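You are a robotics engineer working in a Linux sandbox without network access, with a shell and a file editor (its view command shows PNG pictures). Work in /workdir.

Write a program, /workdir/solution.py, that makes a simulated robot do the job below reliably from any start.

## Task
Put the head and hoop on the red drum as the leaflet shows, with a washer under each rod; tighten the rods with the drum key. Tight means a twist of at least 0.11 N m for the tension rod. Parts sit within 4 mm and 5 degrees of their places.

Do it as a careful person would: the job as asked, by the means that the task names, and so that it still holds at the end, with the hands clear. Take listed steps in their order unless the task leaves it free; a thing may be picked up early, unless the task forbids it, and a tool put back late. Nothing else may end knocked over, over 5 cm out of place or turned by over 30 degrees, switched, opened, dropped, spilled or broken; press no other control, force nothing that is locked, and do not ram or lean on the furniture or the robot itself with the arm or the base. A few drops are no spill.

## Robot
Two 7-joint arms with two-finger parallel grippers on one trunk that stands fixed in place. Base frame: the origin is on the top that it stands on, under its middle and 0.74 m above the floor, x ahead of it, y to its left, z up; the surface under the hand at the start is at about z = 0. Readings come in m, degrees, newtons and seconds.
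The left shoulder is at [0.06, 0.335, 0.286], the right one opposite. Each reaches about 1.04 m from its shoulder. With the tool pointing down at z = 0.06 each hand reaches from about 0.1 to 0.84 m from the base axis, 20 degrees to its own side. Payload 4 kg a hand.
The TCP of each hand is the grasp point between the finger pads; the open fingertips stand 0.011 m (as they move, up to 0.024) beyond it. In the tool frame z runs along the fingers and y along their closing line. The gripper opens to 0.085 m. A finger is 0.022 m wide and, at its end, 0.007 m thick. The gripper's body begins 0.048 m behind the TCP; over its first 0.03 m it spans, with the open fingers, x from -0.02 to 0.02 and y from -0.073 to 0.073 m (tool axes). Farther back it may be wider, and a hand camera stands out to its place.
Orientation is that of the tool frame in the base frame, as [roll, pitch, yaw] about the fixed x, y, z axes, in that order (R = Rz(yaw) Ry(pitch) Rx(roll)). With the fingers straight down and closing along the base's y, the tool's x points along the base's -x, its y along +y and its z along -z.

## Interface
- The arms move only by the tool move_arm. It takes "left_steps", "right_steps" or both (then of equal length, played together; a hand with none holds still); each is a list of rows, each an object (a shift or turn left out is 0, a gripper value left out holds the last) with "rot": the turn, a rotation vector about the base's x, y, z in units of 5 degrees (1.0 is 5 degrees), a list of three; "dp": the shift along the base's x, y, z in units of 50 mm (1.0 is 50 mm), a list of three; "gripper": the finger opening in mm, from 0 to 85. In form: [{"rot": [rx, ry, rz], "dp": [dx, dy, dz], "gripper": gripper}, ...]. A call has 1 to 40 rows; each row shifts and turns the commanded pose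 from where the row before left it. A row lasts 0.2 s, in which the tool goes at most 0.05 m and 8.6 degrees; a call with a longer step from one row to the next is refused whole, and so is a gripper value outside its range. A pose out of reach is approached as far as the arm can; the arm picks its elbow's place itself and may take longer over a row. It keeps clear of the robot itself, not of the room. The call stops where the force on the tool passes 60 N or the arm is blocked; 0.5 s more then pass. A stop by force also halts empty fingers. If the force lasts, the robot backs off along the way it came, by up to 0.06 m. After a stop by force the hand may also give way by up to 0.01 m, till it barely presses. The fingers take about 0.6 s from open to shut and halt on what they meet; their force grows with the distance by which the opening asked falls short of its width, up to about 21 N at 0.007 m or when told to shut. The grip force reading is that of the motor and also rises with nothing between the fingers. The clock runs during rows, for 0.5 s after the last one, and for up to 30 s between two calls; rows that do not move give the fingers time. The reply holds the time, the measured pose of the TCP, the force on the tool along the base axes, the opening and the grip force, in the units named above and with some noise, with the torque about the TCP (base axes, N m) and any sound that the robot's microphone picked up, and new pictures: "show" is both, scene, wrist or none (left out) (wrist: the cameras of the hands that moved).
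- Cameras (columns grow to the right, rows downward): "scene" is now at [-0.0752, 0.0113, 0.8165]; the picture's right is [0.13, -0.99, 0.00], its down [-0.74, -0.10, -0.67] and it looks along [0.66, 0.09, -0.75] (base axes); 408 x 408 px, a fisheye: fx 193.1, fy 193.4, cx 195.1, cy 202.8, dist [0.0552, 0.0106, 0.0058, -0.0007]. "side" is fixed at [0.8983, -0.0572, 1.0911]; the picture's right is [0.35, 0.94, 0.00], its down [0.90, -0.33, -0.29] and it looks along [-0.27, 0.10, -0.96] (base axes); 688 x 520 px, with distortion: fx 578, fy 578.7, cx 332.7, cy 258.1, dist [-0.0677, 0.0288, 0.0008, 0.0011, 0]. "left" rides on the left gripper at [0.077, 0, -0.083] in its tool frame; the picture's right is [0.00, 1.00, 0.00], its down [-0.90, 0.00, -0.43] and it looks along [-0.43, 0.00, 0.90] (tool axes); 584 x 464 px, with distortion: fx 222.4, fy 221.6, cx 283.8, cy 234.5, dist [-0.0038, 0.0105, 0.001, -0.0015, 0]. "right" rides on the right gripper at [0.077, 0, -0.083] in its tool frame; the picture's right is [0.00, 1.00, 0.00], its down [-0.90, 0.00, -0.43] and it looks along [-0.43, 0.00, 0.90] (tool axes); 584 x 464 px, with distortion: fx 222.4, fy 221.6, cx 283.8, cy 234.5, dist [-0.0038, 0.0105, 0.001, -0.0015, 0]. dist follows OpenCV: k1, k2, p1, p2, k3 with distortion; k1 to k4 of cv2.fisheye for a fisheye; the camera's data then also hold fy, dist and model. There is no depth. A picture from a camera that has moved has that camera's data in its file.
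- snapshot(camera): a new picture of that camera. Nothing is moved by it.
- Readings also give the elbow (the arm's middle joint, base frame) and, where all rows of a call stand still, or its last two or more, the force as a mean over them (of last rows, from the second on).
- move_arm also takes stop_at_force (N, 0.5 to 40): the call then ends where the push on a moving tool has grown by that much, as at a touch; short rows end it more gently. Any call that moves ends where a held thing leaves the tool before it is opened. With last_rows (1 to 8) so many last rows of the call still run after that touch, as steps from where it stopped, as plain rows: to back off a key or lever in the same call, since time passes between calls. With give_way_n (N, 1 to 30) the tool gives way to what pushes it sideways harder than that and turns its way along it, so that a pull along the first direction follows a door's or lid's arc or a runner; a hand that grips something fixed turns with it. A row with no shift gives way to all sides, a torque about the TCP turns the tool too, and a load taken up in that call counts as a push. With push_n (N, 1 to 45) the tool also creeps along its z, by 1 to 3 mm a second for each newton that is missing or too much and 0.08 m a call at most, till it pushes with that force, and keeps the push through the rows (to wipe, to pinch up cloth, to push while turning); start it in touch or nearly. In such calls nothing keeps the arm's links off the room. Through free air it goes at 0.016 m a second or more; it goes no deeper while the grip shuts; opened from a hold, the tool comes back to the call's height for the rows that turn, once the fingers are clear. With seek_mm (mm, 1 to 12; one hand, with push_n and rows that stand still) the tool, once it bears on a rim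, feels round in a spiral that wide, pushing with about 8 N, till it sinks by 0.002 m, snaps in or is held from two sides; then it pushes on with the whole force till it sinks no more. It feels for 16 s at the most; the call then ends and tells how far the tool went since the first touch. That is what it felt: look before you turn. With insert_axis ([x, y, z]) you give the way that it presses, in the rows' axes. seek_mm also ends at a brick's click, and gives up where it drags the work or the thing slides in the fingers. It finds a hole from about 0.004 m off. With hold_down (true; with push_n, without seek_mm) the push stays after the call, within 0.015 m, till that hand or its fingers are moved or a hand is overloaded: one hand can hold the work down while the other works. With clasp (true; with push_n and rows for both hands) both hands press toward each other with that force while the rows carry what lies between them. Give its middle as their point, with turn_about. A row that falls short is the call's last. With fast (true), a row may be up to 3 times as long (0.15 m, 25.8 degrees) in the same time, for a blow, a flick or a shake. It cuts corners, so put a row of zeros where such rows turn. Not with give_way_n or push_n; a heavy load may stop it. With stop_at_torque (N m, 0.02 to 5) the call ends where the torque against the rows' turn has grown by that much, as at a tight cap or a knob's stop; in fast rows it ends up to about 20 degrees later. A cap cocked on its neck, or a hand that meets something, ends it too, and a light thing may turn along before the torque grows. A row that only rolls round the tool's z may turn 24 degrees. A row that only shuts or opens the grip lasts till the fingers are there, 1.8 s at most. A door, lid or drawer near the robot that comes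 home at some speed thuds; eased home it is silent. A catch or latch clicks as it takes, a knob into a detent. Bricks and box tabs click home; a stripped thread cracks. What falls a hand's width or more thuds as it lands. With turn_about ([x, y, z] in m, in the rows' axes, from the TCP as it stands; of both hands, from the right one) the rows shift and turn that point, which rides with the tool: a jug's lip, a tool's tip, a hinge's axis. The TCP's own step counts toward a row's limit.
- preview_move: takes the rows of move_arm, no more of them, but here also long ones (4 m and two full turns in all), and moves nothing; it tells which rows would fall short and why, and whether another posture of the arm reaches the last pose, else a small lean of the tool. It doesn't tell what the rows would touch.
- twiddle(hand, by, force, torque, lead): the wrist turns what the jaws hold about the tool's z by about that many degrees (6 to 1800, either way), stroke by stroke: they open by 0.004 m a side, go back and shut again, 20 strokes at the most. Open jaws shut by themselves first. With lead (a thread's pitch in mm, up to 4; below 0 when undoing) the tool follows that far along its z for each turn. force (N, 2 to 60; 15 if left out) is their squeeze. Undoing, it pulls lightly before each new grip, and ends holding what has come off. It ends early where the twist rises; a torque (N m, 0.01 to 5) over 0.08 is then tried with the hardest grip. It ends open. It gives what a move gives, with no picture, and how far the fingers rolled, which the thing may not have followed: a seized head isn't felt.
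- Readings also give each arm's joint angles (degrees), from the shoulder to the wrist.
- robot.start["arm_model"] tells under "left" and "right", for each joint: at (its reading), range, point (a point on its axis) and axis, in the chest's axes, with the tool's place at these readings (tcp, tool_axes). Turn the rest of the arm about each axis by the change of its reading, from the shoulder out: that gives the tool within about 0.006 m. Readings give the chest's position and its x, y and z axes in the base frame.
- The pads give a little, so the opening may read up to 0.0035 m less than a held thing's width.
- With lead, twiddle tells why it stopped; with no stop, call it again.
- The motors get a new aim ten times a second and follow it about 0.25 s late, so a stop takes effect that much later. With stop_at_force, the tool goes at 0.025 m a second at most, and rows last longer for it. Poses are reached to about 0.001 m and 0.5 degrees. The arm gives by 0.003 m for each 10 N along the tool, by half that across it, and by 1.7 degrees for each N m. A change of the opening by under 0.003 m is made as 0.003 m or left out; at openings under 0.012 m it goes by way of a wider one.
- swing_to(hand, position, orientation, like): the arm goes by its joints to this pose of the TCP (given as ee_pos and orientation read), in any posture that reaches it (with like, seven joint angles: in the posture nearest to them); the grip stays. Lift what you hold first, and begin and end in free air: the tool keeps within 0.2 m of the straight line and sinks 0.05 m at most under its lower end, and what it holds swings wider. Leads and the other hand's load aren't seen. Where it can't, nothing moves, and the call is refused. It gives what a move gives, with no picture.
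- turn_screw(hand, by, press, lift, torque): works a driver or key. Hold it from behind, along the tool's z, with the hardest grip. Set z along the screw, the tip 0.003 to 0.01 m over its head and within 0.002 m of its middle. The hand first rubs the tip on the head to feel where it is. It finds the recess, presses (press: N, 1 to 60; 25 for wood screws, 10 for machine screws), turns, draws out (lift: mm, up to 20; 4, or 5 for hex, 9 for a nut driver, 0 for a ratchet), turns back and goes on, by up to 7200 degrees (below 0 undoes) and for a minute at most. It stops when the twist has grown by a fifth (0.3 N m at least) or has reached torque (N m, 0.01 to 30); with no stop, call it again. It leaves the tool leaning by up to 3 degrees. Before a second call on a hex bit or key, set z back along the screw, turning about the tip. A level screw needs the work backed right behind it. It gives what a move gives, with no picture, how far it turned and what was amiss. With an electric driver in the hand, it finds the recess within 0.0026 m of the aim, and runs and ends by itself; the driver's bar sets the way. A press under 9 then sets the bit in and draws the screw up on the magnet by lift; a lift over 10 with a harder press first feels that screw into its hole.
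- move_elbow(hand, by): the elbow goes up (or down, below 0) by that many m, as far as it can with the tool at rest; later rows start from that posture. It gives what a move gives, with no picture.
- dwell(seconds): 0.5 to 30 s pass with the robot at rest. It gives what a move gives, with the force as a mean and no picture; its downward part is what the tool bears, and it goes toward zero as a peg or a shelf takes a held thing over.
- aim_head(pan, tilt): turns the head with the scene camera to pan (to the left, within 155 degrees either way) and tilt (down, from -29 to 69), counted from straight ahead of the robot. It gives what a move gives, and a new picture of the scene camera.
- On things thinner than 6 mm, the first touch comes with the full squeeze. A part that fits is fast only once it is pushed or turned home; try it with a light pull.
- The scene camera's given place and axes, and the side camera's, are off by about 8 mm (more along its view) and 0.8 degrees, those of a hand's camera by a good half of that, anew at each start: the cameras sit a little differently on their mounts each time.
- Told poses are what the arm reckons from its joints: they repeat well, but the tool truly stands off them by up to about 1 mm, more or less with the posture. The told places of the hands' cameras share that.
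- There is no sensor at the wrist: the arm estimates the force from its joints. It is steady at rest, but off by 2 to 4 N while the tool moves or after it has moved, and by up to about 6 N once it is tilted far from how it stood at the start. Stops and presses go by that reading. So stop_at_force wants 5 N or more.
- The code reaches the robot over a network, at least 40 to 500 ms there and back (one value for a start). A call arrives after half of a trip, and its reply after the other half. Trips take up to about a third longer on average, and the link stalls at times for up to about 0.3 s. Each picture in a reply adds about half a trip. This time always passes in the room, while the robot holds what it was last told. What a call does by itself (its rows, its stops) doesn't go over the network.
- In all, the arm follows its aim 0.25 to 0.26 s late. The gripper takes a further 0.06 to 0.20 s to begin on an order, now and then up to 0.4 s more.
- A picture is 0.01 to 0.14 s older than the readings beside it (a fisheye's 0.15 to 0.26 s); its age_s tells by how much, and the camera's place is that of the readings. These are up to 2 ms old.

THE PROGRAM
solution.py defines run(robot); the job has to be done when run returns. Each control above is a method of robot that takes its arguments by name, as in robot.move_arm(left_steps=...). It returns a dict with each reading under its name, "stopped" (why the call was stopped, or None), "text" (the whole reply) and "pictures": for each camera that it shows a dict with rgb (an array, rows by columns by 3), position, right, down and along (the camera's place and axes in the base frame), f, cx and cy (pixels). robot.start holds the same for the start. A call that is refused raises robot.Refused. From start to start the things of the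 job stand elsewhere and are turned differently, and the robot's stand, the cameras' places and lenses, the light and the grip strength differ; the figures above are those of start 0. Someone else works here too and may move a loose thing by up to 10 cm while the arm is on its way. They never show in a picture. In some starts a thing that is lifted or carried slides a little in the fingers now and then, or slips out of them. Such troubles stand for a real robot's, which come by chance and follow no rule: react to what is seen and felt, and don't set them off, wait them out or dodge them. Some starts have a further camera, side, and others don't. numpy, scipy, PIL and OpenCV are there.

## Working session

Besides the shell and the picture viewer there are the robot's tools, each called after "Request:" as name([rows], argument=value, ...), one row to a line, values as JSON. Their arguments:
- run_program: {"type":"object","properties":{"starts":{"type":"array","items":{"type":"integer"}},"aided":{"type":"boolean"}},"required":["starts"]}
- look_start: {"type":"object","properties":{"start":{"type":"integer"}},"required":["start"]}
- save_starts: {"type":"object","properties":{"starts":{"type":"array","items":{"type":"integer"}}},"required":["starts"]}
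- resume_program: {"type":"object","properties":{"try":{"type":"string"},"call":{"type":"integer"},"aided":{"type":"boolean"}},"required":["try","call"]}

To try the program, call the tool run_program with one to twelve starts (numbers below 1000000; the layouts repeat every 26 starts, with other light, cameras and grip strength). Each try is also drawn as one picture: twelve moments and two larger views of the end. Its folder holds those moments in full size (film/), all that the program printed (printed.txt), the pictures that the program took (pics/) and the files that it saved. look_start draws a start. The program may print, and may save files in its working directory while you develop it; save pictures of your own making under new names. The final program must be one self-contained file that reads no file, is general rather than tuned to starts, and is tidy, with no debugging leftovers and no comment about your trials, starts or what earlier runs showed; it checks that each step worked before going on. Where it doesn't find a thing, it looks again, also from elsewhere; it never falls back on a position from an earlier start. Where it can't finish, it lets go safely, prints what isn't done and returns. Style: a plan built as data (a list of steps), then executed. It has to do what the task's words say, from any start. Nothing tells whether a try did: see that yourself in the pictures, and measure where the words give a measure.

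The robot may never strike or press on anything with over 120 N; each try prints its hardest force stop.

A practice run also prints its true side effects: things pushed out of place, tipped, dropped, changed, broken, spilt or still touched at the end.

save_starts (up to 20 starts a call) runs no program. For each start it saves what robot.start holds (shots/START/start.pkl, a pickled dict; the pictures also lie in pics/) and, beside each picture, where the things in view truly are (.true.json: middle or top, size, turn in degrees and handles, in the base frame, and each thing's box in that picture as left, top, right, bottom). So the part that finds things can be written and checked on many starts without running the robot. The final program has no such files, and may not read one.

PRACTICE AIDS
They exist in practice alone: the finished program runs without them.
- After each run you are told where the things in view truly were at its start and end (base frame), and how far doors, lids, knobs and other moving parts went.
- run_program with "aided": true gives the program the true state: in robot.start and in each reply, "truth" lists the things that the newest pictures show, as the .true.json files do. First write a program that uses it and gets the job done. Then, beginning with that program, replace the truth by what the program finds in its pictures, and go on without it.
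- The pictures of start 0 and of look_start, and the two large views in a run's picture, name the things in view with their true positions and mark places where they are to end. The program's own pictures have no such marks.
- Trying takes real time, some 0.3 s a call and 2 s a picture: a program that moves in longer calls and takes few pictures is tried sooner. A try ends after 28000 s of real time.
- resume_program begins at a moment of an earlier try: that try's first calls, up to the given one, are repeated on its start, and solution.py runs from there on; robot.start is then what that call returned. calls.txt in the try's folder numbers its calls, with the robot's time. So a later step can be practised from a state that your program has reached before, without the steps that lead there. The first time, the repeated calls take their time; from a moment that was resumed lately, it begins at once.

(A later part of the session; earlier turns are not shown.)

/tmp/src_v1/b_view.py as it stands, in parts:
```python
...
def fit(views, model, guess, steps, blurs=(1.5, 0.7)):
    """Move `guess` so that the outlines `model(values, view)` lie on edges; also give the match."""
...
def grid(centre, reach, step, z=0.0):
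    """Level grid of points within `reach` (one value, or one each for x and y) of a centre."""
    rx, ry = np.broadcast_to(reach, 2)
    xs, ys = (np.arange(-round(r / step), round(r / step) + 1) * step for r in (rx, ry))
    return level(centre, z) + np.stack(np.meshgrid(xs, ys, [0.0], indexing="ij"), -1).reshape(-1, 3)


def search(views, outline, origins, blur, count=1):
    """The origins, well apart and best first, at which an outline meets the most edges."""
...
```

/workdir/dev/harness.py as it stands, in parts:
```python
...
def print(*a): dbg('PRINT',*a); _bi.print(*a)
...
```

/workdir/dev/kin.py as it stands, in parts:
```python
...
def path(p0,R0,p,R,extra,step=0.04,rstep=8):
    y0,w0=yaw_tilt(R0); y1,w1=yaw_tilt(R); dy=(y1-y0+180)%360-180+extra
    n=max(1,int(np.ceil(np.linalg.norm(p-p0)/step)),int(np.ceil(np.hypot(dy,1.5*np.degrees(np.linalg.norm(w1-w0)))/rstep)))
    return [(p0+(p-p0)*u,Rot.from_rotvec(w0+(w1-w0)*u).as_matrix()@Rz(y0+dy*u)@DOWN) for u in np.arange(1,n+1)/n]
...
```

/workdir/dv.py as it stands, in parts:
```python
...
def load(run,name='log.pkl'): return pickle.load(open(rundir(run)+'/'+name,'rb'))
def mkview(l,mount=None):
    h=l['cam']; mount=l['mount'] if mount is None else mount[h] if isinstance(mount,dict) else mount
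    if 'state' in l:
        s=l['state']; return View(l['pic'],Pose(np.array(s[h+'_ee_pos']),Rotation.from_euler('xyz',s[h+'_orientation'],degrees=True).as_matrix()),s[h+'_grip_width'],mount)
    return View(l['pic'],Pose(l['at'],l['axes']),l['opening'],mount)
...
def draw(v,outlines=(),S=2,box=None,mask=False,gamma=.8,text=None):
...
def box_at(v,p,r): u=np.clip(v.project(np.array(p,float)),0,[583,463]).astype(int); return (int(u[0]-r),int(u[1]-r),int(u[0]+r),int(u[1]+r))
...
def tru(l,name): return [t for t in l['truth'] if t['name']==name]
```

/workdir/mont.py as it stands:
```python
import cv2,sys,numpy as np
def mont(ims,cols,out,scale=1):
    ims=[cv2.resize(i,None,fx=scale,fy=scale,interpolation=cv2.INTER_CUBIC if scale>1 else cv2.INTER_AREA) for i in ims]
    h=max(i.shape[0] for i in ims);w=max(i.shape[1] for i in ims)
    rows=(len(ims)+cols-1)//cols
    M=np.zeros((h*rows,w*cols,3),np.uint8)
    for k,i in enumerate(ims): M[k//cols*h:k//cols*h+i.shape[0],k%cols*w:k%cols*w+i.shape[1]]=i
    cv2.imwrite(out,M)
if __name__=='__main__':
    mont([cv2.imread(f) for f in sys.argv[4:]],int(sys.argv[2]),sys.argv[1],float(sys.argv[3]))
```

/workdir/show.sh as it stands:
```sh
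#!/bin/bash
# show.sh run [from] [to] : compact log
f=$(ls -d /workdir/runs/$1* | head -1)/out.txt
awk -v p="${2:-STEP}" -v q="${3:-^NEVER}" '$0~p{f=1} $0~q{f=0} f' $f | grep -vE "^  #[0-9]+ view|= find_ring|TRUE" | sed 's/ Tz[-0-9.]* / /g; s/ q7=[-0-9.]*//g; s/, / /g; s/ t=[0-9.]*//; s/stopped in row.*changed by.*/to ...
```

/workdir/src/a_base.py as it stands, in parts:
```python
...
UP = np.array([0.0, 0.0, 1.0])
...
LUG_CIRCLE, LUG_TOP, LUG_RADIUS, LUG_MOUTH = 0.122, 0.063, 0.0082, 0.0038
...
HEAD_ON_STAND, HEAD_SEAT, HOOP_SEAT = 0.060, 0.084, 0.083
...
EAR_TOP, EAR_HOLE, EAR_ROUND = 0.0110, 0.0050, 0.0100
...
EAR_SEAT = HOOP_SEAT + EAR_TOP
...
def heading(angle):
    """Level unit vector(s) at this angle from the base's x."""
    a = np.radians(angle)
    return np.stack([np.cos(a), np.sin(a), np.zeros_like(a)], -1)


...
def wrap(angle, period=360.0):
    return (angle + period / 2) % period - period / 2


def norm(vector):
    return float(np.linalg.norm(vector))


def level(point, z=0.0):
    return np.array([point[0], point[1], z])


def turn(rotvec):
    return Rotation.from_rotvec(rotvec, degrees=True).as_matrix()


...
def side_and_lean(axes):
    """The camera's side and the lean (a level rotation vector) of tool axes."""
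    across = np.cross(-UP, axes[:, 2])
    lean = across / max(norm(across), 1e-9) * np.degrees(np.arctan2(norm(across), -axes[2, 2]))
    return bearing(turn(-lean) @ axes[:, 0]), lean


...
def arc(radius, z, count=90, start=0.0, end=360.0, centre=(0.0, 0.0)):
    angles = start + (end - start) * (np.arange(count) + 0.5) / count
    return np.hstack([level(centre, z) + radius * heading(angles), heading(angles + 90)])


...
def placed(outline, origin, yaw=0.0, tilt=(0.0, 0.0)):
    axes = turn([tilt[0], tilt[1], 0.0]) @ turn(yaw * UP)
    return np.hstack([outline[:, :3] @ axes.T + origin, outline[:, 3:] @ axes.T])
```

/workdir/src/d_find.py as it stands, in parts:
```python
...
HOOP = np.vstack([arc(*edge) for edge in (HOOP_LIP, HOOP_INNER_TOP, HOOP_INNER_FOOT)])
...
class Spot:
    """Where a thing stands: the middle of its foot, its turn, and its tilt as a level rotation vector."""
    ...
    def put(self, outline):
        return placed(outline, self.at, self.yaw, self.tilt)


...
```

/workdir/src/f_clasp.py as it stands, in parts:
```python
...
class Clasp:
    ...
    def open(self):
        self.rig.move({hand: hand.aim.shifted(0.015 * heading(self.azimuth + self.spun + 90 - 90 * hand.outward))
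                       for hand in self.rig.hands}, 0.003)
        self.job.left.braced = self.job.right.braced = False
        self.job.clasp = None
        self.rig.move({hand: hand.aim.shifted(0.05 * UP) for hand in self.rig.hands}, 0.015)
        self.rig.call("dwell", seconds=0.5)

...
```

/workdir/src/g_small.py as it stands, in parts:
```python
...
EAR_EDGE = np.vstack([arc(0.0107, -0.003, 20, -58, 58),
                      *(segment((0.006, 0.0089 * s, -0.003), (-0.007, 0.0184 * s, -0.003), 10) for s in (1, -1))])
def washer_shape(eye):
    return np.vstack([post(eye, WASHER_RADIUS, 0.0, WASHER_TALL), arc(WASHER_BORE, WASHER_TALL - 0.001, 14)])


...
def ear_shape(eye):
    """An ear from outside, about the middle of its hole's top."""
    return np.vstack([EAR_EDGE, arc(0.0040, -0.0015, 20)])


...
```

View /workdir/v/a.png

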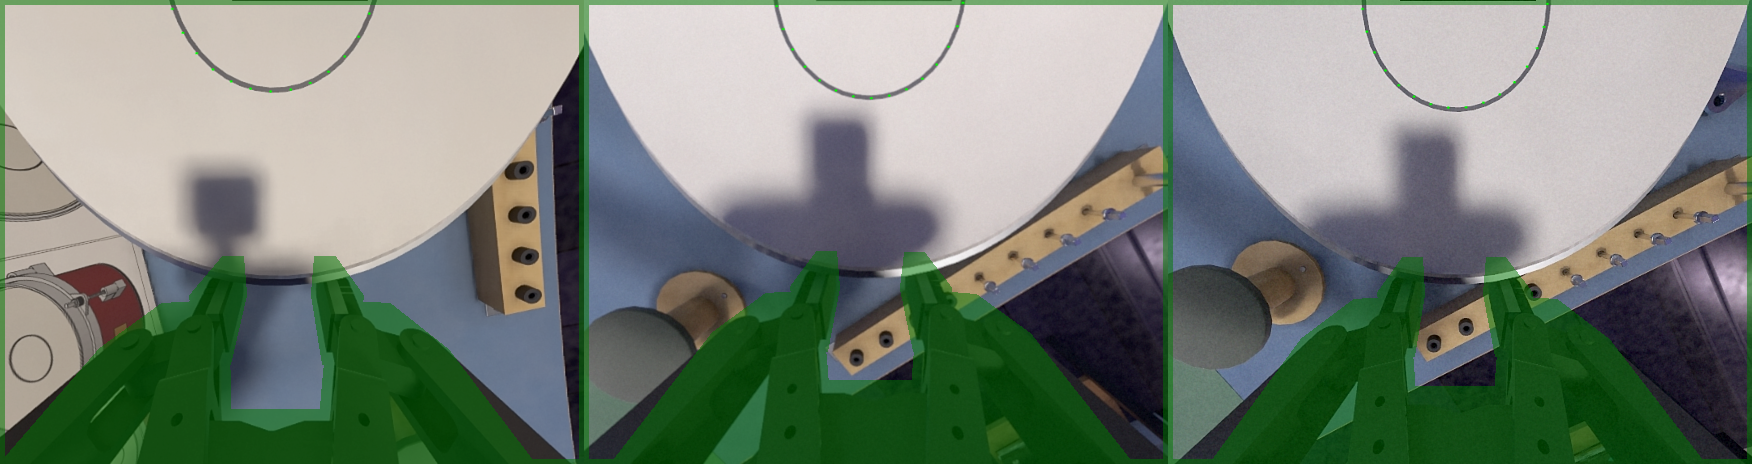

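```bash
cd /workdir && grep -B1 -E "left the tool|heard:" runs/0[123][0-9]_*/out.txt | grep -v "^--" | sed 's/runs\///; s/\/out.txt//; s/, / /g; s/ q7=[-0-9.]*//; s/; the commanded.*//' | cut -c1-215 | tail -42; ./show.sh 035_start10 "STEP 21" | head -14
```

```text
030_start2-  #1087 t=1916.9 6 r [443.1 28.2 157.4] [179.9 -0.2 62.5] F[0.9 -1.0 -0.5] Tz0.0 w6.8 
030_start2:  #1088 t=1918.3 1 r [443.1 28.3 157.6] [179.9 -0.2 62.5] F[0.9 -0.8 -0.3] Tz-0.01 w23.9 >> heard: thud
035_start10-   = find_turn (1.133 0.2088)
035_start10:  #434 t=985.6 16 l [396.8 9.3 201.9] [172.5 -5.0 -24.6] F[-0.8 0.5 -0.8] Tz0.0 w0.0 >> stopped in row 8 (left hand): the held thing left the tool
035_start10:PRINT tighten rod 3: the left hand was stopped on its way (stopped in row 8 (left hand): the held thing left the tool
035_start12-  #552 t=1278.7 9 r [405.5 -1.6 158.2] [-179.7 0.3 -26.5] F[-0.5 -1.4 2.4] Tz0.12 w7.2 
035_start12:  #553 t=1282.7 10 r [406.5 -3.1 157.8] [-179.9 0.2 153.4] F[0.7 0.1 3.4] Tz0.09 w56.4 >> heard: thud
035_start14-  #233 t=452.7 1 l [692.4 19.7 78.1] [-179.9 -9.9 -0.5] F[-0.2 0.8 3.1] Tz0.19 w5.3 
035_start14:  #234 t=454.3 7 l [692.4 19.2 109.3] [-179.9 -9.9 -0.5] F[0.2 -0.4 2.7] Tz-0.09 w0.0 >> stopped in row 6 (left hand): the held thing left the tool
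035_start14-  #313 t=623.3 9 l [617.4 63.5 164.3] [-179.9 0.0 -162.2] F[-1.0 -0.4 4.1] Tz0.06 w6.7 
035_start14:  #314 t=627.2 10 l [617.3 63.1 163.3] [180.0 0.1 18.1] F[-1.7 1.3 2.2] Tz0.14 w56.5 >> heard: thud
035_start17-  #484 t=1248.2 3 l [406.1 48.3 161.1] [179.7 0.2 39.1] F[-1.1 2.6 1.7] Tz-0.03 w6.8 >> the left tool went since the first touch: [-0.0039 -0.001 -0.0091] | stopped in row 3 (left hand): it sank and bear
035_start17:  #485 t=1249.6 1 l [406.1 48.3 161.0] [179.7 0.2 39.1] F[-1.0 2.7 1.1] Tz-0.02 w24.0 >> heard: thud
035_start8-  #254 t=493.2 1 l [615.0 82.0 167.6] [-179.6 0.3 31.4] F[-0.3 -0.9 1.0] Tz-0.01 w24.0 
035_start8:  #255 t=494.1 1 l [614.9 81.2 164.0] [-179.9 -0.1 31.4] F[0.2 0.0 1.3] Tz-0.07 w24.0 >> heard: thud
035_start9-  #304 t=581.4 1 l [408.3 28.8 168.5] [179.9 -0.4 -38.4] F[-0.9 -1.7 -0.2] Tz-0.01 w24.1 
035_start9:  #305 t=582.2 1 l [407.4 28.3 163.3] [179.8 0.3 -38.4] F[1.2 -1.4 0.8] Tz0.05 w24.1 >> heard: thud
STEP 21 tighten rod 3 real 1364 robot 946.2
  #414 2 l [626.2 -3.4 156.3] [-179.9 0.3 -104.1] F[-0.5 -0.3 -0.4] w7.3 
  #415 4 l [626.4 -2.9 159.1] [-179.6 0.4 -104.1] F[1.9 -1.3 -4.5] w7.3 >> touch
  #416 1 l [626.1 -2.9 159.2] [-179.6 0.4 -104.0] F[-0.9 0.0 -1.3] w24.0 
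  #417 1 l [625.6 -3.9 162.4] [-179.6 0.4 -104.0] F[-1.5 -1.2 -0.9] w24.0 
  #418 1 l [627.2 -2.8 160.5] [179.9 -0.2 -104.4] F[-0.6 0.0 -0.7] w24.0 
  #419 1 l [628.1 -2.5 160.8] [-180.0 0.0 -104.1] F[1.7 -1.3 -0.8] w7.3 
  #420 4 l [625.0 -2.8 168.7] [179.6 -0.2 -104.2] F[-4.3 -1.7 -7.9] w7.3 
  #421 20 l [314.5 -23.1 188.6] [-179.8 0.1 7.5] F[-0.1 -0.5 0.0] w6.8 
   = <lambda> [386.6 -10.2 54.7] d[-4.7 -4.0] match 0.26 view 69
PRINT tighten rod 3: a rod was not found in its lug
RECOVER
  #424 1 r [449.8 -419.7 279.5] [180.0 0.0 -0.3] F[1.7 1.7 -0.5] w40.0 
  #425 3 l [315.1 -23.4 210.3] [-179.8 0.1 7.5] F[-1.2 -0.4 -0.8] w6.8 r [449.7 -419.7 279.5] [180.0 0.0 -0.3] F[1.7 1.7 -0.4] w40.0 
```

```bash
cd /workdir && cat > t10.py <<'EOF'
from dv import *
import os
def collect():
    R=[]
    for d in sorted(glob.glob('runs/03[345]_start*')):
        if not os.path.exists(d+'/log.pkl'): continue
        for i,l in enumerate(pickle.load(open(d+'/log.pkl','rb'))):
            for f in l.get('fits',[]):
                l['id']=f"{d[5:8]}_{d.split('start')[1]} v{i}"; R.append((l,f))
    return R
def truepos(l,f):
    name,g,yaw,at,m=f
    if name=='ear_shape':
        h=tru(l,'drum hoop')
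        if not h: return None
        c=np.array(h[0]['centre']); a=h[0]['yaw']+45; a=yaw+wrap(a-yaw,90); return level(c,g[2])+LUG_CIRCLE*heading(a)
    n={'washer_shape':'sleeved washer','racked_rod':'tension rod','<lambda>':'tension rod','key_shape':'drum key','rack_end':None}[name]
    c=[np.array(t['centre']) for t in tru(l,n)]
    c=[x for x in c if norm(level(x-g))<.008 and x[2]<.135]
    return min(c,key=lambda x:x[2]) if c else None
if __name__=='__main__':
    R=collect(); pickle.dump(R,open('v/fits.pkl','wb'))
    G={}
    for l,f in R:
        t=truepos(l,f)
        if t is None: continue
        e=f[3]-t; side=side_and_lean(l['axes'])[0]
        G.setdefault((f[0],l['tag'][:8],'rack' if f[1][2]<.05 and f[1][0]>.64 else 'drum'),[]).append((e@heading(side)*1e3,e@heading(side+90)*1e3,f[4],l['id']))
    for k,v in G.items():
        a=np.array([x[:3] for x in v]); print(k,len(v),'mean',a.mean(0).round(2),'sd',a.std(0).round(2),'min match',np.sort(a[:,2])[:4].round(2))
        print('     ',[(x[3],round(x[0],1),round(x[1],1),round(float(x[2]),2)) for x in v if abs(x[0])>1.5 or abs(x[1])>2 or x[2]<.26])
EOF
python3 t10.py | sed 's/np.float64//g'
```

```text
('washer_shape', 'put_wash', 'rack') 52 mean [0.23 0.18 0.68] sd [0.46 0.47 0.08] min match [0.51 0.53 0.53 0.56]
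      []
('ear_shape', 'put_wash', 'drum') 54 mean [-0.24 -0.07  0.49] sd [0.76 1.03 0.11] min match [0.21 0.24 0.27 0.36]
      [('034_11 v40', (0.2), (2.2), 0.55), ('034_11 v46', (-2.3), (-1.2), 0.42), ('034_12 v68', (0.2), (2.1), 0.43), ('034_15 v42', (-0.2), (-2.2), 0.61), ('035_11 v45', (0.1), (-2.7), 0.24), ('035_17 v44', (-1.5), (-0.2), 0.51), ('035_17 v47', (-0.4), (0.2), 0.21), ('035_8 v50', (-1.8), (-2.0), 0.4), ('035_9 v45', (-1.8), (-0.1), 0.36)]
('washer_shape', 'put_wash', 'drum') 52 mean [-0.39  0.07  0.5 ] sd [0.51 0.52 0.07] min match [0.33 0.34 0.34 0.37]
      [('035_11 v40', (-1.5), (0.8), 0.57), ('035_11 v53', (-1.6), (-0.5), 0.64)]
('racked_rod', 'put_rod', 'rack') 52 mean [-0.07  0.15  0.44] sd [0.57 0.85 0.04] min match [0.35 0.35 0.36 0.36]
      [('034_11 v57', (-0.4), (-2.1), 0.44), ('035_11 v57', (0.3), (-2.3), 0.44), ('035_11 v71', (0.1), (-2.0), 0.42), ('035_16 v65', (-1.7), (1.1), 0.46)]
('washer_shape', 'put_rod', 'drum') 55 mean [0.01 0.11 0.39] sd [0.76 0.66 0.09] min match [0.23 0.24 0.25 0.26]
      [('035_11 v61', (1.9), (1.8), 0.23), ('035_11 v65', (1.4), (2.1), 0.27), ('035_14 v68', (0.8), (-0.8), 0.24), ('035_16 v72', (-2.2), (-0.0), 0.61), ('035_9 v57', (0.0), (0.1), 0.25)]
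('<lambda>', 'put_rod', 'drum') 51 mean [-0.06  0.11  0.43] sd [0.72 0.65 0.05] min match [0.32 0.34 0.35 0.35]
      [('034_11 v53', (-2.2), (1.1), 0.35), ('035_16 v73', (-1.5), (-0.9), 0.47)]
('key_shape', 'take_key', 'rack') 13 mean [-0.97  0.03  0.49] sd [1.37 0.84 0.05] min match [0.42 0.42 0.43 0.44]
      [('035_13 v84', (-5.4), (1.1), 0.44), ('035_16 v74', (-1.8), (0.7), 0.54)]
('<lambda>', 'run_down', 'drum') 33 mean [-0.33 -0.02  0.62] sd [0.57 1.08 0.07] min match [0.39 0.42 0.51 0.52]
      [('035_16 v76', (-1.5), (0.9), 0.68), ('035_8 v65', (0.6), (3.0), 0.52), ('035_9 v72', (-0.7), (3.9), 0.42)]
('key_shape', 'run_down', 'drum') 2 mean [0.48 0.34 0.53] sd [0.76 0.34 0.06] min match [0.47 0.59]
      []
('<lambda>', 'tighten', 'drum') 13 mean [-0.35 -0.3   0.61] sd [0.57 0.65 0.04] min match [0.54 0.55 0.57 0.58]
      [('035_11 v80', (-1.6), (-1.3), 0.66)]
('key_shape', 'return_k', 'rack') 2 mean [-0.54 -0.38  0.48] sd [0.22 1.2  0.  ] min match [0.48 0.48]
      []
```

```bash
cd /workdir && cat > t9.py <<'EOF'
from t10 import *
import sys
R=pickle.load(open('v/fits.pkl','rb')); ims=[]
for want in ['035_11 v45','035_17 v47','035_9 v45','034_11 v46','035_14 v68','035_9 v57','035_11 v61','035_13 v84']:
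    l,f=next((l,f) for l,f in R if l['id']==want); v=mkview(l); t=truepos(l,f); s=Spot(level(t,f[1][2]),f[2])
    o=s.put(globals()[f[0]](turn(-s.yaw*UP)@(v.eye-s.at)))
    extra=[placed(HOOP,level(s.at-LUG_CIRCLE*heading(f[2]),HOOP_SEAT))] if f[0]!='key_shape' else []
    ims.append(draw(v,[o[::2]]+extra,3,box_at(v,s.at+(.03*UP if f[0]=='key_shape' else 0),58),text=want,gamma=.6))
cv2.imwrite('v/a.png',np.vstack([np.hstack(ims[:4]),np.hstack(ims[4:8])]))
EOF
python3 t9.py
```

```text
(no output)
```

View /workdir/v/a.png

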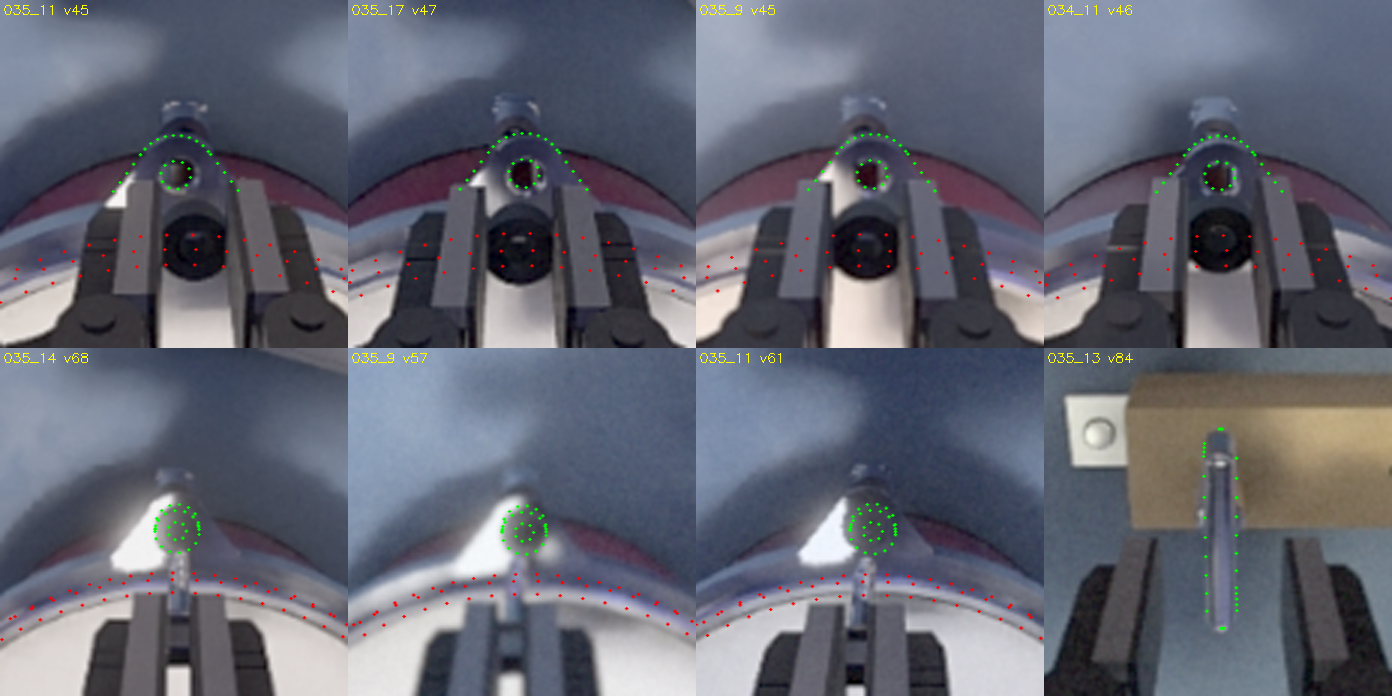

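```bash
cd /workdir && cat > t11.py <<'EOF'
from t10 import *
R=pickle.load(open('v/fits.pkl','rb'))
G={}
for l,f in R:
    if l['opening']>0.016: continue
    for n in ('sleeved washer','tension rod','drum key'):
        for t in tru(l,n):
            p=(np.array(t['centre'])-l['at'])@l['axes']
            if norm(p[:2])<.02 and -0.01<p[2]<.06: G.setdefault(n,[]).append((*(p*1e3),t['tilt'],l['id'],l['tag']))
for n,v in G.items():
    a=np.array([x[:4] for x in v]); med=np.median(a,0); print(n,len(v),'median',med.round(1),'sd',a.std(0).round(2))
    for x in v:
        if np.abs(np.array(x[:3])-med[:3]).max()>1.8 or x[3]>1: print('    ',x[4],x[5],(np.array(x[:3])-med[:3]).round(1),x[3])
EOF
python3 t11.py
cat > t12.py <<'EOF'
from t10 import *
R=pickle.load(open('v/fits.pkl','rb'))
def loc(v,o,reach=.005):
    s,=search([v],o,grid((0,0),reach,.0005),1.0)
    s,m=fit([v],lambda x,view:placed(o,level(x)),s[:2],(.0005,.0005),(.7,)); return level(s),m
def ctx(n,r=.104,z=.0262,span=36): return arc(r,z-EAR_TOP,n,-span,span,(-LUG_CIRCLE,0))
res={}
for l,f in R:
    t=truepos(l,f)
    if t is None or f[1][2]<.05: continue
    name=f[0]; v=mkview(l); g=Spot(f[1],f[2]); eye=turn(-g.yaw*UP)@(v.eye-g.at); top=level(g.at,EAR_SEAT)
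    if name=='ear_shape': own=g.put(ear_shape(eye)); V={'own':own,'arc30':np.vstack([own,placed(ctx(30),top,g.yaw)]),'arc60':np.vstack([own,placed(ctx(60),top,g.yaw)]),'hole+arc':np.vstack([own,placed(np.vstack([ctx(40),arc(.005,0,24)]),top,g.yaw)]),'onlyarc':placed(ctx(60,span=50),top,g.yaw)}
    elif name=='washer_shape': own=g.put(washer_shape(eye)); V={'own':own,'ear':np.vstack([own,placed(EAR_EDGE,top,g.yaw)]),'ear+arc':np.vstack([own,placed(np.vstack([EAR_EDGE,ctx(40)]),top,g.yaw)])}
    else: continue
    for k,o in V.items():
        s,m=loc(v,o); e=g.at+s-t
        res.setdefault((name,l['tag'][:7],k),[]).append((e@heading(g.yaw)*1e3,e@heading(g.yaw+90)*1e3,m))
for k,a in res.items():
    a=np.array(a); print(k,len(a),'mean',a.mean(0).round(2),'sd',a.std(0).round(2),'max',np.abs(a[:,:2]-a[:,:2].mean(0)).max(0).round(1),'min match',np.sort(a[:,2])[:3].round(2))
EOF
time python3 t12.py
```

```text
sleeved washer 54 median [-4.7  0.  24.4  0. ] sd [0.65 0.5  0.77 0.32]
     034_15 v39 put_washer [-1.2 -1.  -1.9] 1
     035_10 v46 put_washer [0.4 0.1 2.8] 0
     035_17 v44 put_washer [-0.7  0.  -0.6] 2
     035_17 v54 put_washer [0.7 0.  2.2] 0
tension rod 55 median [-7.2  0.1 47.4  0. ] sd [0.73 0.52 0.7  0.49]
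     034_15 v57 put_rod [ 1.5 -0.4  2.5] 1
     035_17 v60 put_rod [-0.6  0.2  1.9] 1
drum key 55 median [ 0.3 -0.1 31.5  0. ] sd [1.8  0.56 1.89 1.51]
     034_12 v84 run_down [ 0.2  0.1 -1.8] 1
     035_10 v69 tighten [0.3 0.2 9.1] 1
     035_11 v81 tighten [ 0.3  0.  -0.3] 3
     035_11 v85 tighten [1.1 0.1 0.3] 3
     035_12 v84 tighten [-6.  -0.7  6.2] 6
     035_12 v88 tighten [-6.2 -0.1  4.2] 7
     035_13 v85 run_down [4.8 0.3 0.9] 1
     035_16 v75 run_down [ 2.   1.4 -0.7] 1
     035_16 v81 tighten [-2.   0.8  1.4] 2
     035_16 v82 tighten [-2.   0.3  0.2] 0
     035_17 v69 run_down [0.  0.2 4.4] 1
     035_17 v75 tighten [-4.4 -0.9  4. ] 5
     035_17 v79 tighten [-4.5 -0.3  3.5] 4
('ear_shape', 'put_was', 'own') 54 mean [-0.24 -0.07  0.49] sd [0.76 1.03 0.11] max [2.1 2.7] min match [0.21 0.24 0.27]
('ear_shape', 'put_was', 'arc30') 54 mean [-0.24 -0.02  0.47] sd [0.76 0.94 0.1 ] max [2.1 2.2] min match [0.19 0.26 0.33]
('ear_shape', 'put_was', 'arc60') 54 mean [-0.19  0.01  0.44] sd [0.94 1.03 0.1 ] max [4.1 3. ] min match [0.17 0.23 0.24]
('ear_shape', 'put_was', 'hole+arc') 54 mean [-0.22  0.06  0.37] sd [0.98 1.15 0.07] max [4.6 2.5] min match [0.15 0.24 0.25]
('ear_shape', 'put_was', 'onlyarc') 54 mean [-0.66  0.79  0.64] sd [5.14 3.63 0.14] max [16.1  9.8] min match [0.33 0.37 0.39]
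('washer_shape', 'put_was', 'own') 52 mean [-0.39  0.07  0.5 ] sd [0.51 0.52 0.07] max [1.2 1.2] min match [0.33 0.34 0.34]
('washer_shape', 'put_was', 'ear') 52 mean [-0.35  0.05  0.53] sd [0.58 0.52 0.05] max [1.7 1.2] min match [0.42 0.43 0.45]
('washer_shape', 'put_was', 'ear+arc') 52 mean [-0.18  0.06  0.52] sd [0.57 0.52 0.05] max [1.5 1.2] min match [0.41 0.43 0.43]
('washer_shape', 'put_rod', 'own') 55 mean [0.01 0.11 0.39] sd [0.76 0.66 0.09] max [2.2 1.9] min match [0.23 0.24 0.24]
('washer_shape', 'put_rod', 'ear') 55 mean [-0.35  0.21  0.41] sd [0.85 0.65 0.07] max [2.1 2. ] min match [0.23 0.27 0.29]
('washer_shape', 'put_rod', 'ear+arc') 55 mean [-0.38  0.44  0.42] sd [1.05 1.25 0.07] max [5.  6.1] min match [0.29 0.29 0.3 ]
real	0m16.274s
user	0m15.417s
sys	0m1.039s
```

```bash
cd /workdir && W=200 ./show.sh 035_start8 "STEP 6 " "STEP 7 " | grep -v "= find_\|refit" | tail -9; cat dev/s10.py | head -5; grep -n "def _tr\|def _small" dev/*.py
```

```text
  #98 6 l [540.7 139.7 148.5] [-174.7 -13.4 -107.3] F[4.9 11.5 0.2] w41.3 r [475.0 -93.4 144.9] [174.4 -14.6 74.7] F[-3.0 -9.6 -1.0] w40.4 
   = hoop_over_ring Spot([508.1 23.8 107.7],31.49,[0.89 1.95])
  #101 5 l [541.0 141.1 148.7] [-173.2 -13.7 -108.0] F[3.8 10.5 -0.6] w41.3 r [474.8 -92.0 145.9] [172.9 -14.3 75.0] F[-3.8 -9.6 -1.1] w40.4 
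   = hoop_over_ring Spot([508.7 24.5 108.0],31.37,[0.25 0.13])
  #104 11 l [541.6 140.9 125.9] [-172.9 -13.4 -107.4] F[4.3 10.2 -0.3] w41.6 r [474.8 -92.2 123.2] [172.9 -14.4 74.8] F[-5.0 -8.9 -1.2] w40.0 
  #105 5 l [542.9 146.4 127.0] [-172.7 -14.5 -108.1] F[0.1 -2.4 -0.1] w41.6 r [471.4 -98.8 126.0] [172.7 -15.3 75.7] F[-0.2 2.5 0.6] w40.0 
  #106 4 l [543.1 147.1 177.1] [-172.6 -14.4 -108.1] F[2.1 0.8 0.2] w41.6 r [471.8 -99.1 175.8] [172.7 -15.3 75.6] F[-1.4 0.8 0.0] w40.0 
  #107 dwell l [543.0 146.8 176.6] [-172.7 -14.5 -108.1] F[2.1 0.7 0.3] w41.6 r [471.2 -98.3 175.4] [172.7 -15.3 75.7] F[-1.3 0.6 -0.6] w40.0 
   = hoop_over_ring Spot([507.7 24.1 84.9],29.65,[-1.62 -0.41])
_recover0=recover
def recover(job):
    dbg('RECOVER'); _small(); _recover0(job)
def _wreck(job):
    _TAG[0]='wreck'; _small(); job.clasp=None
dev/harness.py:35:def _tr(names=('drum shell','drum head','drum hoop')):
dev/harness.py:38:def _trace(name):
dev/harness.py:85:def _small():
dev/s11.py:1:def _truth(job,index):
```

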